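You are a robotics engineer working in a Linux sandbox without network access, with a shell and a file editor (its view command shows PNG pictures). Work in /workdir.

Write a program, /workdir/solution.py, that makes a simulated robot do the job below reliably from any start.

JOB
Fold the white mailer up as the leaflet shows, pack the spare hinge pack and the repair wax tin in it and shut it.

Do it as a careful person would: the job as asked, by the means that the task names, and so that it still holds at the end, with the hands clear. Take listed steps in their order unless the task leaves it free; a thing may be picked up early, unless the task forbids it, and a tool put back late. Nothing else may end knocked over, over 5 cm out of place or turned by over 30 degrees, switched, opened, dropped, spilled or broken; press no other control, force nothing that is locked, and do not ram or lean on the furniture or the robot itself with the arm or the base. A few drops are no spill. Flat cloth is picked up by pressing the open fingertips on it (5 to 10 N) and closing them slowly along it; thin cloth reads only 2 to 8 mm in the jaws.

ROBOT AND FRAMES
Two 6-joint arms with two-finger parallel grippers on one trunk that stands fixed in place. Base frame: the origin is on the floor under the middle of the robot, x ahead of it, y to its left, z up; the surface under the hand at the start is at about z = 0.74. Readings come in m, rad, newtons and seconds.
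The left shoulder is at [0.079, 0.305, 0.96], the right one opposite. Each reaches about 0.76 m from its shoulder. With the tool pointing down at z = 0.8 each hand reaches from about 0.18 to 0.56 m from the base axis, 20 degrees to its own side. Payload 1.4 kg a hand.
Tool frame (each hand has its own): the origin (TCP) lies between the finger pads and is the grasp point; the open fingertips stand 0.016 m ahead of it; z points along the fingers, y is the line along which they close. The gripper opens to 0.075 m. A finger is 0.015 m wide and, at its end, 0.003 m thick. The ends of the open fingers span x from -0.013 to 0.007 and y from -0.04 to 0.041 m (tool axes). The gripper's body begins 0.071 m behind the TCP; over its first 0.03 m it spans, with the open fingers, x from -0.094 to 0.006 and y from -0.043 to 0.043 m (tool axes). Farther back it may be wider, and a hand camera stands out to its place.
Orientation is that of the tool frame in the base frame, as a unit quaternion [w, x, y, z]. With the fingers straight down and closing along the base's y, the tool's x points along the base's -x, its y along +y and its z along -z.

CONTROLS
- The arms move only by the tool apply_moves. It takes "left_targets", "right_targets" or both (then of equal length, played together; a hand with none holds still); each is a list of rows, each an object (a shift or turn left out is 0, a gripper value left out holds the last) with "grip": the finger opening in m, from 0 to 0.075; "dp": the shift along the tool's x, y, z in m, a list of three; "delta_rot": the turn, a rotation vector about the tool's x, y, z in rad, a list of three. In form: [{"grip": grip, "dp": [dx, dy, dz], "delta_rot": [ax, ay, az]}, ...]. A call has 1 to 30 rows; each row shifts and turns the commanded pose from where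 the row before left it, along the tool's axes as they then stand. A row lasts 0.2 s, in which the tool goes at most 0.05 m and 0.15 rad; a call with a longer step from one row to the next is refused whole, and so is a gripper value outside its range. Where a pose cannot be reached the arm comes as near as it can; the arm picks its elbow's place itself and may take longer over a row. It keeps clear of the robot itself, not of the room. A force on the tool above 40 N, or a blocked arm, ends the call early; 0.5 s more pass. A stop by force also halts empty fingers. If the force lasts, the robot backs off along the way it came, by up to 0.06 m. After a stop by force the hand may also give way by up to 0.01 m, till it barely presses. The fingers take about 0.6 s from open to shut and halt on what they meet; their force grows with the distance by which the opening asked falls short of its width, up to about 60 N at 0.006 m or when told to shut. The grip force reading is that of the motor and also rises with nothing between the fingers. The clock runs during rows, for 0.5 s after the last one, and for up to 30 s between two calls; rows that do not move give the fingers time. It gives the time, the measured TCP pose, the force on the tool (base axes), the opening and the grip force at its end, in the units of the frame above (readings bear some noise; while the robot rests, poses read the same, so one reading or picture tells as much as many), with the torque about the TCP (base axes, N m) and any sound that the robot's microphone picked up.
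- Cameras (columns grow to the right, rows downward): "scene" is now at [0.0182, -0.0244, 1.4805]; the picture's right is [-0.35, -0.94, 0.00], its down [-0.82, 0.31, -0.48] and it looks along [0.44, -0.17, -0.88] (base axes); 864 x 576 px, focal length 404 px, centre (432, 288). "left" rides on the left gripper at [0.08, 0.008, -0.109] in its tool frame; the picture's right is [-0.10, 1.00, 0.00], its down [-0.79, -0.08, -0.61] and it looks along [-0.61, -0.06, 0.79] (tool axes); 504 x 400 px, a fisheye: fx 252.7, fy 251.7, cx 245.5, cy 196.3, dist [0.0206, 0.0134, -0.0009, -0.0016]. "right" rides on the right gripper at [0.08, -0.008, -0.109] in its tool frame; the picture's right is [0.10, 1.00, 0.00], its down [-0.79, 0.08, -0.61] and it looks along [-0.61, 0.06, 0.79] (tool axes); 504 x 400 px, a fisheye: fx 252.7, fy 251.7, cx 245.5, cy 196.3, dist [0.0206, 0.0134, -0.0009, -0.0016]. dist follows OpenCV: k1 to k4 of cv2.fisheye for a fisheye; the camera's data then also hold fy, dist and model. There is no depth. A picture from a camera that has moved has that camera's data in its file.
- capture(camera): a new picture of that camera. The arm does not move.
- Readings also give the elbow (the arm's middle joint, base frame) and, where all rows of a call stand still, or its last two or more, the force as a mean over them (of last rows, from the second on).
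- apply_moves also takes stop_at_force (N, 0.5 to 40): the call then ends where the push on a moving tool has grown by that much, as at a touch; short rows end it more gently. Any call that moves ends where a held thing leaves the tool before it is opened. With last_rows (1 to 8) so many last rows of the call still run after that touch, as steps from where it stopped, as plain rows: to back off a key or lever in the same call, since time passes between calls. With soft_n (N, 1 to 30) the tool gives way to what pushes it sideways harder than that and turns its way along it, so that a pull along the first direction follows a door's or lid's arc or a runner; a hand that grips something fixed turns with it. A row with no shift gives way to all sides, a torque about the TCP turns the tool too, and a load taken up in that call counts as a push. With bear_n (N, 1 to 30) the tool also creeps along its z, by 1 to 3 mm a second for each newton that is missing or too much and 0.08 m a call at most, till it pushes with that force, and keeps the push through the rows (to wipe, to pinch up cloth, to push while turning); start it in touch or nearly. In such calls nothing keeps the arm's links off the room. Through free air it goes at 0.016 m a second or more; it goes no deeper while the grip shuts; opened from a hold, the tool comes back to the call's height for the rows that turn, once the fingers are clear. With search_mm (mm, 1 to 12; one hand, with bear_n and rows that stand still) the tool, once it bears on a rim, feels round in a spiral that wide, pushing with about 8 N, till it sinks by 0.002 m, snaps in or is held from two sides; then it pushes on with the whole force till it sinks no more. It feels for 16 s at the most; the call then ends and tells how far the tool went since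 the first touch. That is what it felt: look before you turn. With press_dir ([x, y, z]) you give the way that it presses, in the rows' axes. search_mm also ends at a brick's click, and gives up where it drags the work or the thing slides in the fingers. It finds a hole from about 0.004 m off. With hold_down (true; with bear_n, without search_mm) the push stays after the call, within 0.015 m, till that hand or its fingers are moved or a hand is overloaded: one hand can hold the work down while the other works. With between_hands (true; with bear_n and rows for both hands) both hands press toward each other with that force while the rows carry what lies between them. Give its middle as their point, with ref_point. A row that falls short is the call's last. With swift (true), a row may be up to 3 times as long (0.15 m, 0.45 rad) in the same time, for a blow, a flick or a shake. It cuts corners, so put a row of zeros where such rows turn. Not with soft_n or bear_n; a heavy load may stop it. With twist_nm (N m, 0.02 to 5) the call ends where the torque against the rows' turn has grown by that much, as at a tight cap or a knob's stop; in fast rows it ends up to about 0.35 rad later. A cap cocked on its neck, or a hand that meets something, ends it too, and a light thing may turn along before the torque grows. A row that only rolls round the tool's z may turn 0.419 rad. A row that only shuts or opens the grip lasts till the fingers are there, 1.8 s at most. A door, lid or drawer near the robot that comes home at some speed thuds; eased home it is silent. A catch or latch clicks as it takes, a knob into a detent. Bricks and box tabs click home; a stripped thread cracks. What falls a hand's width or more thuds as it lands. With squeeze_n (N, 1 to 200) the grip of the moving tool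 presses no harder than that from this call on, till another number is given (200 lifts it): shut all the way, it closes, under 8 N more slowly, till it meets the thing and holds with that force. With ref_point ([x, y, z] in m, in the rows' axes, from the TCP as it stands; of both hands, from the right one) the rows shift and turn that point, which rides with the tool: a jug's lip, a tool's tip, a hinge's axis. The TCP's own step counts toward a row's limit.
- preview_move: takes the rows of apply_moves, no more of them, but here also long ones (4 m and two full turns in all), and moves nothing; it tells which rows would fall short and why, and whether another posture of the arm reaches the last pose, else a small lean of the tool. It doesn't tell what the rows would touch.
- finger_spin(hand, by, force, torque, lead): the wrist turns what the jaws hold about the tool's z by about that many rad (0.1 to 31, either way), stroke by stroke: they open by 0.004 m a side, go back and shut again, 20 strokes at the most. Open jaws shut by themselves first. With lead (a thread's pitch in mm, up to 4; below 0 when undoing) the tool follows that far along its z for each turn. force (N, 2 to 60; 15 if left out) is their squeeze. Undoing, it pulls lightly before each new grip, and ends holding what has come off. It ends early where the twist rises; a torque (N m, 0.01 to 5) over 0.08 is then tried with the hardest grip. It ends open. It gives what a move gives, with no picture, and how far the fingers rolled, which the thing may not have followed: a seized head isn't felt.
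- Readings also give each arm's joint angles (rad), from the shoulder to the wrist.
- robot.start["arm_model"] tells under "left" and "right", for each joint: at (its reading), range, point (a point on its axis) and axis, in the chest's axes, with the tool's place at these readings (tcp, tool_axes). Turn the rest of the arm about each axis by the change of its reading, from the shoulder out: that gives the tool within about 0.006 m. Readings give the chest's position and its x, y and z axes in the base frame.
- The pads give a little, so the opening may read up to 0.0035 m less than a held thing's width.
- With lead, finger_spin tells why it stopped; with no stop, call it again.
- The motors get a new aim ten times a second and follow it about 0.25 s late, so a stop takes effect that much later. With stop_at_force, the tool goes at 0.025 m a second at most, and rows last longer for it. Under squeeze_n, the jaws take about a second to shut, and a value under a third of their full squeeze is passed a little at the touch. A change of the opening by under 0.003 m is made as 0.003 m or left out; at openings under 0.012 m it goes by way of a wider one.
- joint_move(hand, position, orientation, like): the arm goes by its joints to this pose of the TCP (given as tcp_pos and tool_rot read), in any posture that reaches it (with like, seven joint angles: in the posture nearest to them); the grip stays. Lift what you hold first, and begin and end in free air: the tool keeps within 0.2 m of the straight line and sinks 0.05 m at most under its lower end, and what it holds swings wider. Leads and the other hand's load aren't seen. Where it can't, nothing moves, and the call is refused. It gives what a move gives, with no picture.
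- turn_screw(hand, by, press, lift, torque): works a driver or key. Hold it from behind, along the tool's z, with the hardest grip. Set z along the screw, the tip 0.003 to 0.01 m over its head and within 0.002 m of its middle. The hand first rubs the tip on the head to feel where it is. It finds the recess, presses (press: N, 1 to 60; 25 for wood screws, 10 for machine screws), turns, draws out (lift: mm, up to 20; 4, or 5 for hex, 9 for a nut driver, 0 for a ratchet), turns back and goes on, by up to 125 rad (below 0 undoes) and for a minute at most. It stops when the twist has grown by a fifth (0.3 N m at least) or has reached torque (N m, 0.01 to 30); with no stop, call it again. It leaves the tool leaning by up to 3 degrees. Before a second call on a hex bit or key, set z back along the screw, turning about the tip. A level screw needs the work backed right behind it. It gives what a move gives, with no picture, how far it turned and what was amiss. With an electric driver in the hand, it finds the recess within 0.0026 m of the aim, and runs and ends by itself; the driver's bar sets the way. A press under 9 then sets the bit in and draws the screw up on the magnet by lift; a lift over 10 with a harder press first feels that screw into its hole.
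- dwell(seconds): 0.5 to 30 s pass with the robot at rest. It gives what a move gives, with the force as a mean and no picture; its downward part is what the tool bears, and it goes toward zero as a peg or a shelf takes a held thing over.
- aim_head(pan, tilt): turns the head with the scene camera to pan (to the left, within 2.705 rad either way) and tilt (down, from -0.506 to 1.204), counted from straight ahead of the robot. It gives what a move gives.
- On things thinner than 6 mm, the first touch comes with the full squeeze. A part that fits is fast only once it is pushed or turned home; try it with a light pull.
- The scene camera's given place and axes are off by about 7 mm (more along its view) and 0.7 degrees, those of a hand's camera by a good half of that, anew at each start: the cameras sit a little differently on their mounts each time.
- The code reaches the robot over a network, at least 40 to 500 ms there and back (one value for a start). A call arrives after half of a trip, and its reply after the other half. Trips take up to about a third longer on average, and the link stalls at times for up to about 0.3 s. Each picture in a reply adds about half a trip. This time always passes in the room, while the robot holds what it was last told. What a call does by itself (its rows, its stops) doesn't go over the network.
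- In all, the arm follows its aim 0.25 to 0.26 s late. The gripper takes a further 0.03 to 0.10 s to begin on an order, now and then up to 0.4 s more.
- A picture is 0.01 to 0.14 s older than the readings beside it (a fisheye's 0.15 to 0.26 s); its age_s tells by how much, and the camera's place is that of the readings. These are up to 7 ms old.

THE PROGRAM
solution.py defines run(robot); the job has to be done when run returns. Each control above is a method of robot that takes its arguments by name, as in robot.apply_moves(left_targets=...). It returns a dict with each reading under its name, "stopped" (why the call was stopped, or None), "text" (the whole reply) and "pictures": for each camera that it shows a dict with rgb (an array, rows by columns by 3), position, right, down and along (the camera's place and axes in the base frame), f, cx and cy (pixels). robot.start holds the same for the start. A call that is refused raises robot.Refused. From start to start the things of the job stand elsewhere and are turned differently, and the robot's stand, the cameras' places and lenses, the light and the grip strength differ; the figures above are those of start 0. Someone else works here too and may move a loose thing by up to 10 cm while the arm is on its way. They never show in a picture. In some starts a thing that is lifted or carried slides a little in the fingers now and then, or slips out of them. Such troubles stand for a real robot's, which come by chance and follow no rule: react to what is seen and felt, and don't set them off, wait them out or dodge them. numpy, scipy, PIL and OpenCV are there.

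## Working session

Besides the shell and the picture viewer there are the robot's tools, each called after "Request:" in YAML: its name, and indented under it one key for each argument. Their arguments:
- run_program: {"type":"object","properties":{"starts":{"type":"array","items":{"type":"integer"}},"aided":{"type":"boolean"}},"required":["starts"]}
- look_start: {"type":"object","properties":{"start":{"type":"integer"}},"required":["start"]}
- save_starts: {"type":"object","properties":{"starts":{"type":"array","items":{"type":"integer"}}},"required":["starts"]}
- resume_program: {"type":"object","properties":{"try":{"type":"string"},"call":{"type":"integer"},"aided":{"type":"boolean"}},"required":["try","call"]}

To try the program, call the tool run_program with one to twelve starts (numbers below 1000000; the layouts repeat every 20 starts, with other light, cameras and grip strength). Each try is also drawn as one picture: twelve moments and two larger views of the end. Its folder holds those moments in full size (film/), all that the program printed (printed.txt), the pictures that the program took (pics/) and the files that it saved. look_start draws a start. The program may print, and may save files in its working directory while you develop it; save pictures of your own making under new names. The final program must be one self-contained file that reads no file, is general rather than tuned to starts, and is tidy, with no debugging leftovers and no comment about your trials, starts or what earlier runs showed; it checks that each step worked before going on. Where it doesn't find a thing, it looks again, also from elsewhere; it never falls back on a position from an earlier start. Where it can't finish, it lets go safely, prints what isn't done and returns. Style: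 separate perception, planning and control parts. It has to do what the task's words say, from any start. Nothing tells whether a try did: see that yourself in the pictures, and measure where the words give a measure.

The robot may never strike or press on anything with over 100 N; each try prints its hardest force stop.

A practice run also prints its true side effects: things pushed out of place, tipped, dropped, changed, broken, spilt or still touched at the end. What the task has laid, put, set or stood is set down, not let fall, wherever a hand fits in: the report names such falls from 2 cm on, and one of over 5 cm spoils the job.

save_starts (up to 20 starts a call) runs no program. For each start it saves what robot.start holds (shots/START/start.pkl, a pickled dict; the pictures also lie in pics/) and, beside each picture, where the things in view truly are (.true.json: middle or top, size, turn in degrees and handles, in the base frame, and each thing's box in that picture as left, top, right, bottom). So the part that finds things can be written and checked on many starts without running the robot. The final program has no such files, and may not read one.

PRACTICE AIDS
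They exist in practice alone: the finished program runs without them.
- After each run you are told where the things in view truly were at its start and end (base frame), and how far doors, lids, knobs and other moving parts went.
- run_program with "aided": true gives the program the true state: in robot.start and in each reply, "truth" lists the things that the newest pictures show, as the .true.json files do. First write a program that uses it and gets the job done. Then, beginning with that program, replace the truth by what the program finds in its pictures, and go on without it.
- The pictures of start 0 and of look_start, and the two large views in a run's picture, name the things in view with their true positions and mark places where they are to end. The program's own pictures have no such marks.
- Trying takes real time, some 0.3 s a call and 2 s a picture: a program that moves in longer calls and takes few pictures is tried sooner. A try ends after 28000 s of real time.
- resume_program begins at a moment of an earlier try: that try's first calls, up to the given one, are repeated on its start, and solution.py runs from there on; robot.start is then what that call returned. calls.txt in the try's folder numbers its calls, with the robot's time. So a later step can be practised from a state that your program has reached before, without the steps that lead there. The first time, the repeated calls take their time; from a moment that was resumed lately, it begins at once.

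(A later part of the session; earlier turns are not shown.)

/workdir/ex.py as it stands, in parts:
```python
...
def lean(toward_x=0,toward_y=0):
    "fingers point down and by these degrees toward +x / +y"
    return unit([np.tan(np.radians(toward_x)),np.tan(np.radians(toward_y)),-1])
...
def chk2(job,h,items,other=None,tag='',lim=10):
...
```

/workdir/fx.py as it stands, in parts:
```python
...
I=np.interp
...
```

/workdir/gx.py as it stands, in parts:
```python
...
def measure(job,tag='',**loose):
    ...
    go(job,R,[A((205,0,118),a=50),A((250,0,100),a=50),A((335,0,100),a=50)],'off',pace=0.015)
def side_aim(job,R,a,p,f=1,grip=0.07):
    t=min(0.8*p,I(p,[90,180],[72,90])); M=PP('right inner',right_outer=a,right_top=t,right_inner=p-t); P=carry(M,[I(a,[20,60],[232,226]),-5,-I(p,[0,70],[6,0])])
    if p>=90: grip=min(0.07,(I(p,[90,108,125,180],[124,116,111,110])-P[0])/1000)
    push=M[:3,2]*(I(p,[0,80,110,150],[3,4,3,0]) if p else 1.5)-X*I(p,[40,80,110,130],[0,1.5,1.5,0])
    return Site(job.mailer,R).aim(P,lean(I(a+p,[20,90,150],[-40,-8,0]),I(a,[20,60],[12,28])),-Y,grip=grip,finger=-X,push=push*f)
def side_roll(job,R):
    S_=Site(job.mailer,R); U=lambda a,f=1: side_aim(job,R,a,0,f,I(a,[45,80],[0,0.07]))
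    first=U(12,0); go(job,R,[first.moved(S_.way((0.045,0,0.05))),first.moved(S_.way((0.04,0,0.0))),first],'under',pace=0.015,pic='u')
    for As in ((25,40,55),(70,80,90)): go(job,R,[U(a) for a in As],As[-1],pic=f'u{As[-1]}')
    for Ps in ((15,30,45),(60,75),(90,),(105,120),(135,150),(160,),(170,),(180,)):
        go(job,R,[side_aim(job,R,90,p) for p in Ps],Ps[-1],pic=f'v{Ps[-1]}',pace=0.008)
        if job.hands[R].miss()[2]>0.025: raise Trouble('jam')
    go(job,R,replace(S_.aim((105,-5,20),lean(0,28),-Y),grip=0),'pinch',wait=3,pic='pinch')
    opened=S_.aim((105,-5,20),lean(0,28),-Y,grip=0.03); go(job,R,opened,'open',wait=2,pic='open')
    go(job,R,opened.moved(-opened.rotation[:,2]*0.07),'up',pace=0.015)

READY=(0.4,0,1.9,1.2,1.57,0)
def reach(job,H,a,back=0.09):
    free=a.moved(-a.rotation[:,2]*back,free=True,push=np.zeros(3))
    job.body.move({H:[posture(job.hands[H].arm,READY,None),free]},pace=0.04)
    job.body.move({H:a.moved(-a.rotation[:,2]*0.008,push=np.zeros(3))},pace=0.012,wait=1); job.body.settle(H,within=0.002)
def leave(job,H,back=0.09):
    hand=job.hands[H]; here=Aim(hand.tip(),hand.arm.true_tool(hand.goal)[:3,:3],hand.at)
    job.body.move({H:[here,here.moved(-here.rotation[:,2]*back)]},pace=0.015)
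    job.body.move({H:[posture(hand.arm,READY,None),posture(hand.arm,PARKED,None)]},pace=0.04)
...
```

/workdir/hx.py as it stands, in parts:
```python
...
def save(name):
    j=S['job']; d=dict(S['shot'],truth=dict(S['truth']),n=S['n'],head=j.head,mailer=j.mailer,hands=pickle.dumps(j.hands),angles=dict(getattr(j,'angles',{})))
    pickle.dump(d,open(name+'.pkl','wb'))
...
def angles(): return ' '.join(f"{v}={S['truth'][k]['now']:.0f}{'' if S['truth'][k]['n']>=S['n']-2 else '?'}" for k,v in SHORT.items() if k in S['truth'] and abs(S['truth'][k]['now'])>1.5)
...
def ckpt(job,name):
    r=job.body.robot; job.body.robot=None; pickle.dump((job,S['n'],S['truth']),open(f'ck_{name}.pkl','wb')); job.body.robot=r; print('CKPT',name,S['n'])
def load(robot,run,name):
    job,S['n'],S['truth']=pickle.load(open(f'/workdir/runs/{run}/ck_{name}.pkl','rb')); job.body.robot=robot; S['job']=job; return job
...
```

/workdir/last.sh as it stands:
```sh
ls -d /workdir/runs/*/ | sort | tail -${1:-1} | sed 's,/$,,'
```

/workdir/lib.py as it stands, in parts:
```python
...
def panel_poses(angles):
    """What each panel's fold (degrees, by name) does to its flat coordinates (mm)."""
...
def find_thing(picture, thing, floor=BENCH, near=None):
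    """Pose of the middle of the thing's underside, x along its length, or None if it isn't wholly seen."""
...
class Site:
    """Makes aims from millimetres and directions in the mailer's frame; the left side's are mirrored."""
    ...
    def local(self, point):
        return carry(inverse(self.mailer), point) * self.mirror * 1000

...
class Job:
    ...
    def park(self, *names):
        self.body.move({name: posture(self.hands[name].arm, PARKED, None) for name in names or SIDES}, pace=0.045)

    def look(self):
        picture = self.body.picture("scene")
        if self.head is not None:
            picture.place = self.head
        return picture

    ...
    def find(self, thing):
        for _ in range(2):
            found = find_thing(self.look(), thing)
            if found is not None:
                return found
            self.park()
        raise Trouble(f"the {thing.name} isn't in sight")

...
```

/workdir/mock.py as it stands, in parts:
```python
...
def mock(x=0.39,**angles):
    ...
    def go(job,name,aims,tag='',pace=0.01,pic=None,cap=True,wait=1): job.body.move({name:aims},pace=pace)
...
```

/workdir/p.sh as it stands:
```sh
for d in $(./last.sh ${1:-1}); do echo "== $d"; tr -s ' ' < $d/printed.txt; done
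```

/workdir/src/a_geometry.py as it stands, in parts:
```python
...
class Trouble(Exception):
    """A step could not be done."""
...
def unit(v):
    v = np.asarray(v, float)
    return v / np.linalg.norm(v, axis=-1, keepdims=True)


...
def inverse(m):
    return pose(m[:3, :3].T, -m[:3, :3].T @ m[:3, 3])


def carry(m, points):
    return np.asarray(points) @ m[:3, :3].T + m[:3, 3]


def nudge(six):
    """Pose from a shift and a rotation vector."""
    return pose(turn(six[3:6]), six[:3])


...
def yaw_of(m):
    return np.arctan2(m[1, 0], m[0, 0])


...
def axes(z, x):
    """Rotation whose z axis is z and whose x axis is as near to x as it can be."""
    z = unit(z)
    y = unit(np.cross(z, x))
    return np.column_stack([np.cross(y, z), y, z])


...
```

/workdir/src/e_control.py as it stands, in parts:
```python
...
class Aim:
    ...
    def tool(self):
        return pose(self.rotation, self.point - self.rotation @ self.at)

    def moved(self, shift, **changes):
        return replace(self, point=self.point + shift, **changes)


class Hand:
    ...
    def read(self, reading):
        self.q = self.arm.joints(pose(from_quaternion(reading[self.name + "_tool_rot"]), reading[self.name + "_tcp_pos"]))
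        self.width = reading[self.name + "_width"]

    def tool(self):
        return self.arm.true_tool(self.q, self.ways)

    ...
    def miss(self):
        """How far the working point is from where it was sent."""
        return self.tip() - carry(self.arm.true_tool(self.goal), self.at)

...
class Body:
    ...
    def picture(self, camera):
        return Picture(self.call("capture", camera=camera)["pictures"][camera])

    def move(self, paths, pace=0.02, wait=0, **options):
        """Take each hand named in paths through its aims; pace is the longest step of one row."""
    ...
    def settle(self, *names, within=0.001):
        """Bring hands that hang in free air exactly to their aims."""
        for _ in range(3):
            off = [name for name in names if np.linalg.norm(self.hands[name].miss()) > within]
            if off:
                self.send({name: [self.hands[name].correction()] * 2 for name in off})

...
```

Request:
resume_program:
  try: "051_start11"
  call: 393
  aided: true

```text
start 11: the program ran to its end; ended at 809 s after 52 calls; force stops 0; side effects: none; picture: runs/052_start11/film.png
truly, at the start (base frame, m): white mailer middle [0.395, 0.06, 0.741], turned -97.0 degrees; spare hinge pack middle [0.352, 0.373, 0.75], turned -128.0 degrees; white mailer inside top [0.399, 0.06, 0.743], turned -97.0 degrees; repair wax tin middle [0.491, -0.223, 0.749], turned -63.0 degrees; white mailer left front ear middle [0.315, 0.207, 0.741], turned to -0.0 degrees (shut 90.0, open 0.0); white mailer front wall middle [0.297, 0.073, 0.741], turned to 0.0 degrees (shut 90.0, open 0.0); white mailer left outer wall middle [0.413, 0.2, 0.741], turned to 0.0 degrees (shut 90.0, open 0.0); white mailer left wall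 top middle [0.418, 0.236, 0.741], turned to 0.0 degrees (shut 90.0, open 0.0); white mailer left inner wall middle [0.422, 0.271, 0.741], turned to 0.0 degrees (shut 90.0, open 0.0); white mailer left back ear middle [0.509, 0.181, 0.741], turned to 0.0 degrees (shut 90.0, open 0.0); white mailer right front ear middle [0.28, -0.061, 0.741], turned to -0.0 degrees (shut 90.0, open 0.0); white mailer back wall middle [0.493, 0.048, 0.741], turned to -0.0 degrees (shut 90.0, open 0.0); white mailer right outer wall middle [0.376, -0.079, 0.741], turned to 0.0 degrees (shut 90.0, open 0.0); white mailer right inner wall middle [0.367, -0.15, 0.741], turned to 0.0 degrees (shut 90.0, open 0.0); white mailer right wall top middle [0.372, -0.115, 0.741], turned to 0.0 degrees (shut 90.0, open 0.0); white mailer right back ear middle [0.474, -0.086, 0.741], turned to 0.0 degrees (shut 90.0, open 0.0)
truly, at the end (base frame, m): white mailer middle [0.386, -0.002, 0.741], turned -92.0 degrees; spare hinge pack middle [0.416, 0.424, 0.75], turned -124.0 degrees; white mailer inside top [0.39, -0.002, 0.743], turned -92.0 degrees; repair wax tin middle [0.403, -0.443, 0.749], turned -94.0 degrees; white mailer left wall top middle [0.39, 0.145, 0.796], turned to 56.7 degrees (shut 90.0, open 0.0); white mailer right wall top middle [0.382, -0.107, 0.807], turned to 79.7 degrees (shut 90.0, open 0.0); white mailer right front ear middle [0.344, -0.106, 0.774], turned to 89.6 degrees (shut 90.0, open 0.0); white mailer right lid wing middle [0.456, -0.126, 0.873], turned to 1.3 degrees (shut 90.0, open 0.0)
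truly, parts that move: white mailer left front ear turns from 90 (shut) to 0 (open) degrees: -0 at the start, -0 to 95.2 on the way, 95.1 at the end; white mailer front wall turns from 90 (shut) to 0 (open) degrees: 0 at the start, 0 to 88.6 on the way, 87.7 at the end; white mailer left outer wall turns from 90 (shut) to 0 (open) degrees: 0 at the start, 0 to 90.5 on the way, 51.8 at the end; white mailer left wall top turns from 90 (shut) to 0 (open) degrees: 0 at the start, -0.4 to 99.1 on the way, 56.7 at the end; white mailer left inner wall turns from 90 (shut) to 0 (open) degrees: 0 at the start, 0 to 97.5 on the way, 52.5 at the end; white mailer left back ear turns from 90 (shut) to 0 (open) degrees: 0 at the start, 0 to 90.8 on the way, 90.8 at the end; white mailer right front ear turns from 90 (shut) to 0 (open) degrees: -0 at the start, -0 to 93 on the way, 89.6 at the end; white mailer back wall turns from 90 (shut) to 0 (open) degrees: -0 at the start, -0 to 86.3 on the way, 86.3 at the end
```

```bash
cd /workdir && sh p.sh
```

```text
== /workdir/runs/052_start11
394 M 388,2,-92.1 (true 385,-2,-92) ok0.87 F=87 B=85 rfe=82(90) rbe=82 ro=89 rt=85(79) ri=95 lfe=97 lbe=101
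402 touch F[-1.1,-1.6,7.0] L[-249,0,2]m[2,0,2]w69.9 | 
403 in F[-4.9,-5.1,3.4] L[-241,1,2]m[3,0,2]w70.3 | 
404 in F[-5.0,-5.5,2.8] L[-241,1,2]m[3,0,2]w70.3 | 
406 10 F[-4.7,3.8,-0.1] L[-239,0,27]m[3,0,2]w70.3 | F=88 B=85 lfe=95 lbe=91 lo=6 lt=6 li=5 rfe=90 rbe=90 ro=90 rt=79 ri=100 @385,-2,741,-92
408 30 F[-2.7,3.6,-0.3] L[-221,0,70]m[5,-1,1]w70.3 | F=88 B=85 lfe=95 lbe=91 lo=17 lt=14 li=14 rfe=90 rbe=90 ro=90 rt=79 ri=100 @385,-2,741,-92
410 50 F[-2.9,0.4,-2.0] L[-188,1,105]m[8,1,0]w70.1 | F=88 B=85 lfe=95 lbe=91 lo=42 lt=12 li=11 rfe=90 rbe=90 ro=90 rt=79 ri=100 @385,-2,741,-92
412 off F[0.9,-3.1,-0.4] L[-334,3,102]m[1,2,2]w69.9 | F=88 B=85 lfe=95 lbe=91? lo=42 rfe=90 rbe=90 ro=90 rt=79 ri=100 @385,-2,741,-92
CKPT pried 412
['stopped', 'text', 'time_s', 'left_tcp_pos', 'left_tool_rot', 'left_wrist_force', 'left_ft_torque', 'left_width', 'left_gripper_force', 'left_joint angles', 'left_elbow', 'right_tcp_pos', 'right_tool_rot', 'right_wrist_force', 'right_ft_torque', 'right_width', 'right_gripper_force', 'right_joint angles', 'right_elbow', "left joints allow a turn about the tool's z of", 'chest position', 'chest axes', 'head pan, tilt', 'truth', 'pictures']
KEYS {'taken': ''}
414 under F[-2.9,2.3,-1.1] L[-233,-6,21]m[-2,-1,1] | F=88 B=85 lfe=95 lbe=91 lo=15 rfe=90 rbe=90 ro=90 rt=79 ri=100 @385,-2,741,-92
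KEYS {'taken': ''}
416 55 F[-2.2,3.4,0.4] L[-178,-1,100]m[4,3,6]w19.9 | F=88 B=85 lfe=95 lbe=91 lo=51 lt=9 li=8 rfe=90 rbe=90 ro=90 rt=79 ri=100 @385,-2,741,-92
KEYS {'taken': ''}
418 90 F[-3.2,-3.7,-0.7] L[-111,-2,123]m[5,2,4]w70.3 | F=88 B=85 lfe=95 lbe=91? lo=86 lt=7 li=6 rfe=90 rbe=90 ro=90 rt=80 ri=100 @385,-2,741,-92
KEYS {'taken': ''}
420 45 F[-4.9,-3.8,1.2] L[-72,-3,106]m[2,2,-1]w70.1 | F=88 B=85 lfe=95 lbe=91? lo=90 lt=39 li=13 rfe=90 rbe=90 ro=90 rt=80 ri=100 @385,-2,741,-92
KEYS {'taken': ''}
422 75 F[-2.6,0.9,2.6] L[-57,-7,80]m[1,-2,-4]w70.1 | F=88 B=85 lfe=95? lbe=91? lo=90 lt=73 li=12 rfe=90 rbe=90 ro=90 rt=80 ri=100 @385,-2,741,-92
KEYS {'taken': ''}
424 90 F[-2.5,0.3,2.8] L[-55,-7,66]m[0,-2,-4]w67.2 | F=88 B=85 lfe=95? lbe=91? lo=90 lt=89 li=12 rfe=90 rbe=90 ro=90 rt=80 ri=100 @385,-2,741,-92
KEYS {'taken': ''}
426 120 F[0.3,-0.1,4.8] L[-62,-7,47]m[-1,-2,1]w51.4 | F=88 B=86 lfe=95? lbe=91? lo=89 lt=98 li=26 rfe=90 rbe=90 ro=90 rt=80 ri=100 @385,-2,741,-92
KEYS {'taken': ''}
428 150 F[-1.2,-0.7,6.3] L[-77,-3,34]m[0,2,5]w31.1 | F=88 B=86 lfe=95? lbe=91? lo=90 lt=99 li=49 rfe=90 rbe=90 ro=90 rt=80 ri=100 @385,-2,741,-92

left_ft_torque: [-0.03, -0.01, 0.11]
left_width: 0.0244
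left_gripper_force: 3.5
left_joint angles: [0.606, 0.508, 0.0, 2.077, 0.211, 1.826, 0.473]
left_elbow: [0.1819, 0.2152, 1.1909]
right_tcp_pos: [0.3718, -0.0486, 0.7568]
right_tool_rot: [0.214, 0.021, 0.974, 0.071]
right_wrist_force: [-3.7, -4.2, 25.6]
right_ft_torque: [-0.01, -0.04, -0.01]
right_width: 0.0
right_gripper_force: 40.7
right_joint angles: [0.677, 0.578, 0.0, 2.08, 0.058, 1.733, 0.684]
right_elbow: [0.1881, -0.197, 1.181]
left joints allow a turn about the tool's z of: [2.618, -1.571]
chest position: [-0.0003, 0.0001, 0.9598]
chest axes: [[1.0, 0.0, 0.0005], [0.0, 1.0, 0.0], [-0.0005, 0.0, 1.0]]
head pan, tilt: [0.0, 1.101]
KEYS {'taken': ''}
430 160 F[-0.6,-1.9,7.2] L[-85,-2,31]m[0,3,7]w24.4 | F=88 B=86 lfe=95? lbe=91? lo=90 lt=98 li=61 rfe=90 rbe=90 ro=90 rt=80 ri=100 @385,-2,741,-92
, 13.5]
left_ft_torque: [-0.4, -0.05, 0.14]
left_width: 0.0212
left_gripper_force: 24.0
left_joint angles: [0.599, 0.506, 0.0, 2.08, 0.208, 1.815, 0.473]
left_elbow: [0.182, 0.217, 1.191]
right_tcp_pos: [0.3719, -0.0486, 0.7569]
right_tool_rot: [0.214, 0.021, 0.974, 0.072]
right_wrist_force: [-3.7, -3.5, 25.4]
right_ft_torque: [0.01, 0.02, -0.02]
right_width: 0.0
right_gripper_force: 40.8
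right_joint angles: [0.677, 0.579, 0.0, 2.079, 0.058, 1.733, 0.684]
right_elbow: [0.1881, -0.197, 1.181]
left joints allow a turn about the tool's z of: [2.618, -1.571]
chest position: [-0.0006, 0.0003, 0.96]
chest axes: [[1.0, 0.0, 0.0007], [0.0, 1.0, 0.0], [-0.0007, 0.0, 1.0]]
head pan, tilt: [0.0, 1.101]
KEYS {'taken': ''}
432 170 F[-0.6,-3.4,13.5] L[-90,-2,32]m[2,3,10]w21.2 | F=88 B=86 lfe=95? lbe=91? lo=90 lt=89 li=74 rfe=90 rbe=90 ro=90 rt=80 ri=100 @385,-2,741,-92
KEYS {'taken': ''}
434 180 F[-0.8,-1.4,5.2] L[-96,-2,31]m[4,3,11]w16.4 | F=88 B=86 lfe=95? lbe=91? lo=90 lt=76 li=93 rfe=90 rbe=90 ro=90 rt=80 ri=100 @385,-2,741,-92
KEYS {'right_mean force': [-2.93, -3.19, 25.01], 'left_mean force': [-4.57, 4.22, 14.13]}
KEYS {'taken': ''}
436 pinch F[-4.2,-5.0,15.1] L[-101,-2,32]m[4,3,12]w14.9 | F=88 B=86 lfe=95? lbe=91? lo=90 lt=74 li=98 rfe=90 rbe=90 ro=90 rt=80 ri=100 @385,-2,741,-92
KEYS {'right_mean force': [-4.26, -4.05, 26.95], 'left_mean force': [0.13, -0.97, 2.32]}
KEYS {'taken': ''}
438 open F[0.0,-0.4,2.0] L[-101,-2,21]m[4,3,1]w30.0 | F=88 B=86 lfe=95? lbe=91? lo=89 lt=81 li=84 rfe=90 rbe=90 ro=90 rt=80 ri=100 @386,-2,741,-92
KEYS {'taken': ''}
440 up F[1.2,3.6,-1.8] L[-105,-33,84]m[0,5,2]w29.8 | F=88 B=86 lfe=95? lbe=91? lo=55 lt=58 li=53 rfe=90 rbe=90 ro=90 rt=80 ri=100 @385,-2,741,-92
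KEYS {"right joints allow a turn about the tool's z of": [1.222, -2.967]}
KEYS {"right joints allow a turn about the tool's z of": [2.094, -2.094]}
KEYS {'taken': ''}
445 M 388,3,-92.3 (true 386,-2,-92) ok0.78 F=87 B=86 rfe=82(90) rbe=82 ro=88 rt=85(80) ri=95 lw=4 lfe=97 lbe=101 lo=90 lt=85(57) li=95
CKPT sides 445
 
```

```bash
cd /workdir && python - <<'E'
s=open('/workdir/gx.py').read()
a=s.index('def side_aim'); b=s.index('READY=')
s=s[:a]+'''def side_aim(job,R,a,p,f=1,grip=0.07):
    t=min(0.9*p,95); M=PP('right inner',right_outer=a,right_top=t,right_inner=p-t); P=carry(M,[I(a+p,[20,60,200,240],[232,226,226,236]),-5,-I(p,[0,70],[6,0])])
    if p>=90: grip=min(0.07,(I(p,[90,108,125,180],[124,116,112,111])-P[0])/1000)
    push=M[:3,2]*(I(p,[0,80,110,150],[3,3.5,3,0]) if p else 1.5)-X*I(p,[40,80,110,130],[0,1.5,1.5,0])
    return Site(job.mailer,R).aim(P,lean(I(a+p,[20,90,150],[-40,-8,0]),I(a,[20,60],[12,28])),-Y,grip=grip,finger=-X,push=push*f)
def side_roll(job,R):
    S_=Site(job.mailer,R); U=lambda a,f=1: side_aim(job,R,a,0,f,I(a,[45,80],[0,0.07]))
    first=U(12,0); go(job,R,[first.moved(S_.way((0.045,0,0.05))),first.moved(S_.way((0.04,0,0.0))),first],'under',pace=0.015,cap=False)
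    go(job,R,[U(a) for a in (25,40,55,70,80,90)],90,cap=False)
    for Ps in ((15,30,45,60,75,90),(105,120),(135,150)):
        go(job,R,[side_aim(job,R,90,p) for p in Ps],Ps[-1],pic=f'v{Ps[-1]}',pace=0.008)
        if job.hands[R].miss()[2]>0.025: raise Trouble('jam')
    C=lambda g,z=15: S_.aim((110,-5,z),lean(0,28),-Y,grip=g,finger=X)
    for g in (0.03,0.024,0.018,0.012,0.006):
        go(job,R,C(g),g,pace=0.004,wait=2); print('     grip',S['last'][R+'_gripper_force'])
    go(job,R,S_.aim((105,-5,15),lean(0,28),-Y,grip=0),'pinch',wait=3,pic='pinch')
    opened=S_.aim((105,-5,15),lean(0,28),-Y,grip=0.03); go(job,R,opened,'open',wait=2,pic='open')
    go(job,R,opened.moved(-opened.rotation[:,2]*0.07),'up',pace=0.015)

'''+s[b:]
open('/workdir/gx.py','w').write(s)
E
cat > solution.py <<'E'
import sys; sys.path.insert(0,'/workdir')
from gx import *
@guard
def run(robot):
    job=load(robot,'052_start11','pried')
    side_roll(job,'left'); leave(job,'left',0.02); leave(job,'right'); job.angles.update({'left outer':90,'left top':85,'left inner':95}); measure(job); ckpt(job,'sides')
E
```

```text
(no output)
```

Request:
resume_program:
  try: "052_start11"
  call: 412
  aided: true

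```text
start 11: the program ran to its end; ended at 809 s after 30 calls; force stops 0; side effects: none; picture: runs/053_start11/film.png
truly, at the start (base frame, m): white mailer middle [0.395, 0.06, 0.741], turned -97.0 degrees; spare hinge pack middle [0.352, 0.373, 0.75], turned -128.0 degrees; white mailer inside top [0.399, 0.06, 0.743], turned -97.0 degrees; repair wax tin middle [0.491, -0.223, 0.749], turned -63.0 degrees; white mailer left front ear middle [0.315, 0.207, 0.741], turned to -0.0 degrees (shut 90.0, open 0.0); white mailer front wall middle [0.297, 0.073, 0.741], turned to 0.0 degrees (shut 90.0, open 0.0); white mailer left outer wall middle [0.413, 0.2, 0.741], turned to 0.0 degrees (shut 90.0, open 0.0); white mailer left wall top middle [0.418, 0.236, 0.741], turned to 0.0 degrees (shut 90.0, open 0.0); white mailer left inner wall middle [0.422, 0.271, 0.741], turned to 0.0 degrees (shut 90.0, open 0.0); white mailer left back ear middle [0.509, 0.181, 0.741], turned to 0.0 degrees (shut 90.0, open 0.0); white mailer right front ear middle [0.28, -0.061, 0.741], turned to -0.0 degrees (shut 90.0, open 0.0); white mailer back wall middle [0.493, 0.048, 0.741], turned to -0.0 degrees (shut 90.0, open 0.0); white mailer right outer wall middle [0.376, -0.079, 0.741], turned to 0.0 degrees (shut 90.0, open 0.0); white mailer right inner wall middle [0.367, -0.15, 0.741], turned to 0.0 degrees (shut 90.0, open 0.0); white mailer right wall top middle [0.372, -0.115, 0.741], turned to 0.0 degrees (shut 90.0, open 0.0); white mailer right back ear middle [0.474, -0.086, 0.741], turned to 0.0 degrees (shut 90.0, open 0.0)
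truly, at the end (base frame, m): white mailer middle [0.386, -0.003, 0.741], turned -92.0 degrees; spare hinge pack middle [0.416, 0.424, 0.75], turned -124.0 degrees; white mailer inside top [0.39, -0.003, 0.743], turned -92.0 degrees; repair wax tin middle [0.403, -0.443, 0.749], turned -94.0 degrees; white mailer right front ear middle [0.344, -0.106, 0.774], turned to 89.6 degrees (shut 90.0, open 0.0); white mailer right wall top middle [0.382, -0.108, 0.807], turned to 79.7 degrees (shut 90.0, open 0.0); white mailer right lid wing middle [0.456, -0.126, 0.873], turned to 1.3 degrees (shut 90.0, open 0.0); white mailer right outer wall middle [0.382, -0.111, 0.774], turned to 89.6 degrees (shut 90.0, open 0.0); white mailer right inner wall middle [0.382, -0.104, 0.776], turned to 99.6 degrees (shut 90.0, open 0.0)
truly, parts that move: white mailer left front ear turns from 90 (shut) to 0 (open) degrees: -0 at the start, -0 to 95.2 on the way, 95.1 at the end; white mailer front wall turns from 90 (shut) to 0 (open) degrees: 0 at the start, 0 to 87.6 on the way, 86.8 at the end; white mailer left outer wall turns from 90 (shut) to 0 (open) degrees: 0 at the start, 0 to 90.5 on the way, 89.9 at the end; white mailer left wall top turns from 90 (shut) to 0 (open) degrees: 0 at the start, -0.4 to 99 on the way, 69.4 at the end; white mailer left inner wall turns from 90 (shut) to 0 (open) degrees: 0 at the start, 0 to 110.9 on the way, 109.2 at the end; white mailer left back ear turns from 90 (shut) to 0 (open) degrees: 0 at the start, 0 to 92 on the way, 92 at the end; white mailer right front ear turns from 90 (shut) to 0 (open) degrees: -0 at the start, -0 to 89.6 on the way, 89.6 at the end; white mailer back wall turns from 90 (shut) to 0 (open) degrees: -0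 at the start, -0 to 86.5 on the way, 86.4 at the end
```

```bash
cd /workdir && sh p.sh
```

```text
== /workdir/runs/053_start11
413 under F[-4.4,1.4,-1.2] L[-233,-6,21]m[-2,-1,1] | 
414 90 F[-3.1,-3.1,0.5] L[-111,-3,123]m[5,2,4]w69.5 | 
416 90 F[-0.9,0.2,2.9] L[-54,-7,67]m[2,-2,-3]w69.5 | F=88 B=85 lfe=95? lbe=91? lo=90 lt=88 li=11 rfe=90 rbe=90? ro=90 rt=80 ri=100 @385,-2,741,-92
418 120 F[0.3,-0.5,4.4] L[-60,-6,43]m[-1,-1,0]w54.0 | F=88 B=86 lfe=95? lbe=91? lo=90 lt=98 li=28 rfe=90 rbe=90? ro=90 rt=80 ri=100 @385,-2,741,-92
420 150 F[1.7,-1.5,5.0] L[-71,-2,24]m[1,3,6]w38.9 | F=88 B=86 lfe=95? lbe=91? lo=90 lt=99 li=50 rfe=90 rbe=90? ro=90 rt=80 ri=100 @385,-2,741,-92
422 0.03 F[0.6,-1.3,4.5] L[-111,-1,21]m[-1,3,6]w28.8 | F=88 B=86 lfe=95? lbe=91? lo=90 lt=99 li=60 rfe=90 rbe=90? ro=90 rt=80 ri=100 @385,-2,741,-92
 grip 1.3
424 0.024 F[2.1,1.3,0.7] L[-110,-1,20]m[0,4,5]w25.0 | F=88 B=86 lfe=95? lbe=91? lo=90 lt=90 li=73 rfe=90 rbe=90? ro=90 rt=80 ri=100 @385,-2,741,-92
 grip 5.7
 ! 425 stopped in row 3 (left hand): the held thing left the tool; the commanded pose is now the measured one
427 0.018 F[0.8,2.6,1.4] L[-110,-2,21]m[0,3,6]w16.8 | F=88 B=86 lfe=95? lbe=91? lo=90 lt=74 li=97 rfe=90 rbe=90? ro=90 rt=80 ri=100 @386,-2,741,-92
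 grip 10.4
429 0.012 F[1.2,1.4,1.5] L[-109,-2,21]m[1,3,6]w12.2 | F=88 B=86 lfe=95? lbe=91? lo=90 lt=69 li=107 rfe=90 rbe=90? ro=90 rt=80 ri=100 @386,-2,741,-92
 grip 7.0
431 0.006 F[2.5,2.2,2.4] L[-108,-1,21]m[2,3,6]w8.6 | F=87 B=86 lfe=95? lbe=91? lo=90 lt=69 li=111 rfe=90 rbe=90? ro=90 rt=80 ri=100 @386,-3,742,-92
 grip 26.9
433 pinch F[-3.4,-3.1,5.8] L[-105,0,22]m[0,5,7]w8.6 | F=87 B=86 lfe=95? lbe=91? lo=90 lt=70 li=110 rfe=90 rbe=90? ro=90 rt=80 ri=100 @386,-3,741,-92
435 open F[-2.0,-2.0,1.2] L[-106,-4,15]m[-1,1,0]w30.2 | F=87 B=86 lfe=95? lbe=91? lo=90 lt=69 li=109 rfe=90 rbe=90? ro=90 rt=80 ri=100 @386,-3,741,-92
437 up F[0.7,2.9,-0.1] L[-103,-36,78]m[1,2,2]w30.2 | F=87 B=86 lfe=95? lbe=91? lo=90 lt=69 li=109 rfe=90 rbe=90? ro=90 rt=80 ri=100 @386,-3,741,-92
442 M 389,2,-92.2 (true 386,-3,-92) ok0.81 F=86 B=86 rfe=82(90) rbe=82 ro=89(90) rt=85(80) ri=95(100) lw=3 lfe=97 lbe=101 lo=89 lt=85 li=95
CKPT sides 442
 
```

```bash
cd /workdir
cat >> gx.py <<'E'
def hand_picture(job,H):
    hand=job.hands[H]; P=job.body.picture(H)
    P.place=hand.tool()@inverse(hand.arm.tool(hand.q))@P.place@nudge(hand.arm.errors[12:]); return P
def grasp_aim(arm,place,thing):
    out=unit((place[:3,3]-arm.shoulder)*[1,1,0]); way=out if thing is TIN else place[:3,0]*np.sign(place[:3,0]@out)
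    return Aim(place[:3,3]+UP*0.007+way*0.005,axes(way*sin(28)-UP*cos(28),-way),grip=0.075)
def pack(job,thing):
    H=thing.hand; hand=job.hands[H]; place=job.find(thing); a=grasp_aim(hand.arm,place,thing); t=S['truth'][thing.name]; print(thing.name,place[:2,3],np.degrees(yaw_of(place)),t['centre'],t['yaw'])
    job.body.move({H:a.moved(UP*0.05,free=True)},pace=0.04,wait=2)
    p2=find_thing(hand_picture(job,H),thing,near=place[:3,3]); save('hover'+H); print('hand',None if p2 is None else (p2[:2,3],np.degrees(yaw_of(p2))))
    job.body.move({H:a.moved(UP*0.025)},pace=0.012,wait=1); job.body.settle(H,within=0.002)
    go(job,H,a,'down',cap=False); job.body.move({H:a.moved(0,grip=0)},wait=5,squeeze_n=12); print('grip',hand.width,S['last'][H+'_gripper_force'])
    hand_picture(job,H); save('held'+H)
    b=Site(job.mailer,H).aim((38,10,10),lean(0,28),-Y,grip=0)
    job.body.move({H:[a.moved(UP*0.02,grip=0),a.moved(UP*0.085,grip=0)]},pace=0.012,carrying=True); print('F',S['last'][H+'_wrist_force'])
    job.body.move({H:b.moved(UP*0.085,free=True)},pace=0.02,wait=1,carrying=True); job.body.settle(H,within=0.002); st(job,'over',name='over'+H)
    hand_picture(job,H); save('heldb'+H)
    go(job,H,b.moved(UP*0.01),'low',cap=False); go(job,H,b.moved(0,push=-2*UP),'set',pace=0.005,cap=False)
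    job.body.move({H:b.moved(0,grip=0.064)},wait=3,squeeze_n=200); go(job,H,b.moved(UP*0.08,grip=0.064),'up',cap=False,pace=0.015); leave(job,H,0.01)
    job.look(); t=S['truth'][thing.name]; print('in box',Site(job.mailer).local(np.array(t['centre'])),t['yaw'],t['tilt'])
def hold_top(job,H,f=20):
    a=Site(job.mailer,H).aim((105.5,-12,68),lean(-28,22),-Y,grip=0); reach(job,H,a,0.06); go(job,H,[a,a.moved(0,push=-f*UP)],'hold',pace=0.006)
def wing(job,R):
    S_=Site(job.mailer,R)
    def W(e,f=1,g=None):
        M=panel_poses({'back':job.angles['back'],'lid':job.angles['lid'],'right wing':e}); P=carry(M['right wing'],[97+I(e,[0,90],[47,44]),192,-I(e,[0,70],[6,0])])
        ahead=(P-carry(M['lid'],[97,192,0]))@M['lid'][:3,2]
        if g is None: g=I(e,[20,70],[0,0.07]) if e<90 else min(0.07,(ahead+I(e,[90,110,130],[16,8,2]))/1000)
        return S_.aim(P,M['lid'][:3,:3]@[-cos(35),-sin(35),I(e,[0,60],[0.15,0])],Z,grip=g,finger=-Y,push=M['right wing'][:3,2]*f*I(e,[0,110,150],[2.5,2,0]))
    first=W(-15,0); job.body.move({R:[first.moved(S_.way((0.09,-0.08,0.03)),free=True),first.moved(S_.way((0.06,0.0,0.02))),first]},pace=0.03); go(job,R,first,'before',pic='w0')
    for es in ((0,15,30),(45,60),(75,90),(105,120),(135,150),(160,),(170,)): go(job,R,[W(e) for e in es],es[-1],pic=f'w{es[-1]}',pace=0.008)
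    go(job,R,[W(140,0),W(110,0),W(85,0),W(85,0).moved(S_.way((0.06,-0.02,0.03)))],'off',pace=0.015); job.park(R)
E
cat > tmp/t4.py <<'E'
import sys; sys.path.insert(0,'/workdir')
from mock import *
LIM[0]=14
box=dict(front=88,right_front_ear=90,left_front_ear=90,right_back_ear=90,left_back_ear=90,**{f'{s}_{p}':90 for s in SIDES for p in('outer','top','inner')})
for b in (84,90):
    job=mock(0.39,back=b,**box); print(b)
    for H in SIDES:
        b_=Site(job.mailer,H).aim((38,10,10),lean(0,28),-Y,grip=0.064); chk2(job,H,[(z,b_.moved(UP*z),job.angles) for z in (0,0.04,0.085)],lim=20); break
    IGN.update(('lt','li','lo','lfe')); hold_top(job,'left'); IGN.add('rw'); wing(job,'right')
E
python tmp/t4.py
```

```text
84

   0 q3:1.14 p94 f36 O7:f4 rfe12:f68 rbe18:f52 ro12:f68 rt7:f68 ri6:f68 [0.7, 0.6, 1.9, 0.2, 1.9, 0.7]
   0.04 q3:1.17 p88 f76  [0.7, 0.6, 1.9, 0.3, 1.9, 0.7]
   0.085 q4:1.05 p90 f121  [0.7, 0.5, 1.8, 0.5, 1.9, 0.7]
   wing:122 | rq=4(q4)
   wing:122 | rq=11(q4)
   wing:123 | rq=13(q4)
   wing:123 | r:L=-1(f38@1/4)
   wing:123 | r:L=-1(f38@0/1)
   wing:123 | r:L=-1(f38@0/1)
   wing:124 | r:L=-1(f38@0/10)
90

   0 q3:1.14 p94 f36 O7:f4 L20:body rfe12:f68 rbe19:f52 ro12:f68 rt7:f68 ri6:f68 [0.7, 0.6, 1.9, 0.2, 1.9, 0.7]
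   0.04 q3:1.17 p88 f76 L20:body [0.7, 0.6, 1.9, 0.3, 1.9, 0.7]
   0.085 q4:1.05 p90 f121 T20:body [0.7, 0.5, 1.8, 0.5, 1.9, 0.7]
   wing:122 | rq=6(q4)
   wing:123 | r:L=-1(f38@1/4)
   wing:123 | r:L=-1(f38@0/1)
   wing:123 | r:L=-1(f38@0/1)
   wing:124 | r:L=-1(f38@0/10)
```

```bash
cd /workdir; wc -l src/*.py *.py; cat p.sh build.sh
```

```text
   103 src/a_geometry.py
    83 src/b_arm.py
    90 src/c_mailer.py
   195 src/d_perception.py
   187 src/e_control.py
    89 src/f_planning.py
   134 src/g_job.py
    28 body.py
    67 ctl.py
   165 dev.py
    23 dry.py
    67 ex.py
    48 fit.py
    55 fx.py
   124 gx.py
    53 hx.py
   881 lib.py
    32 mock.py
    14 mont.py
     9 plot.py
    81 px.py
     6 solution.py
  2534 total
for d in $(./last.sh ${1:-1}); do echo "== $d"; tr -s ' ' < $d/printed.txt; done
cat /workdir/src/[a-z]_*.py > /workdir/lib.py
```

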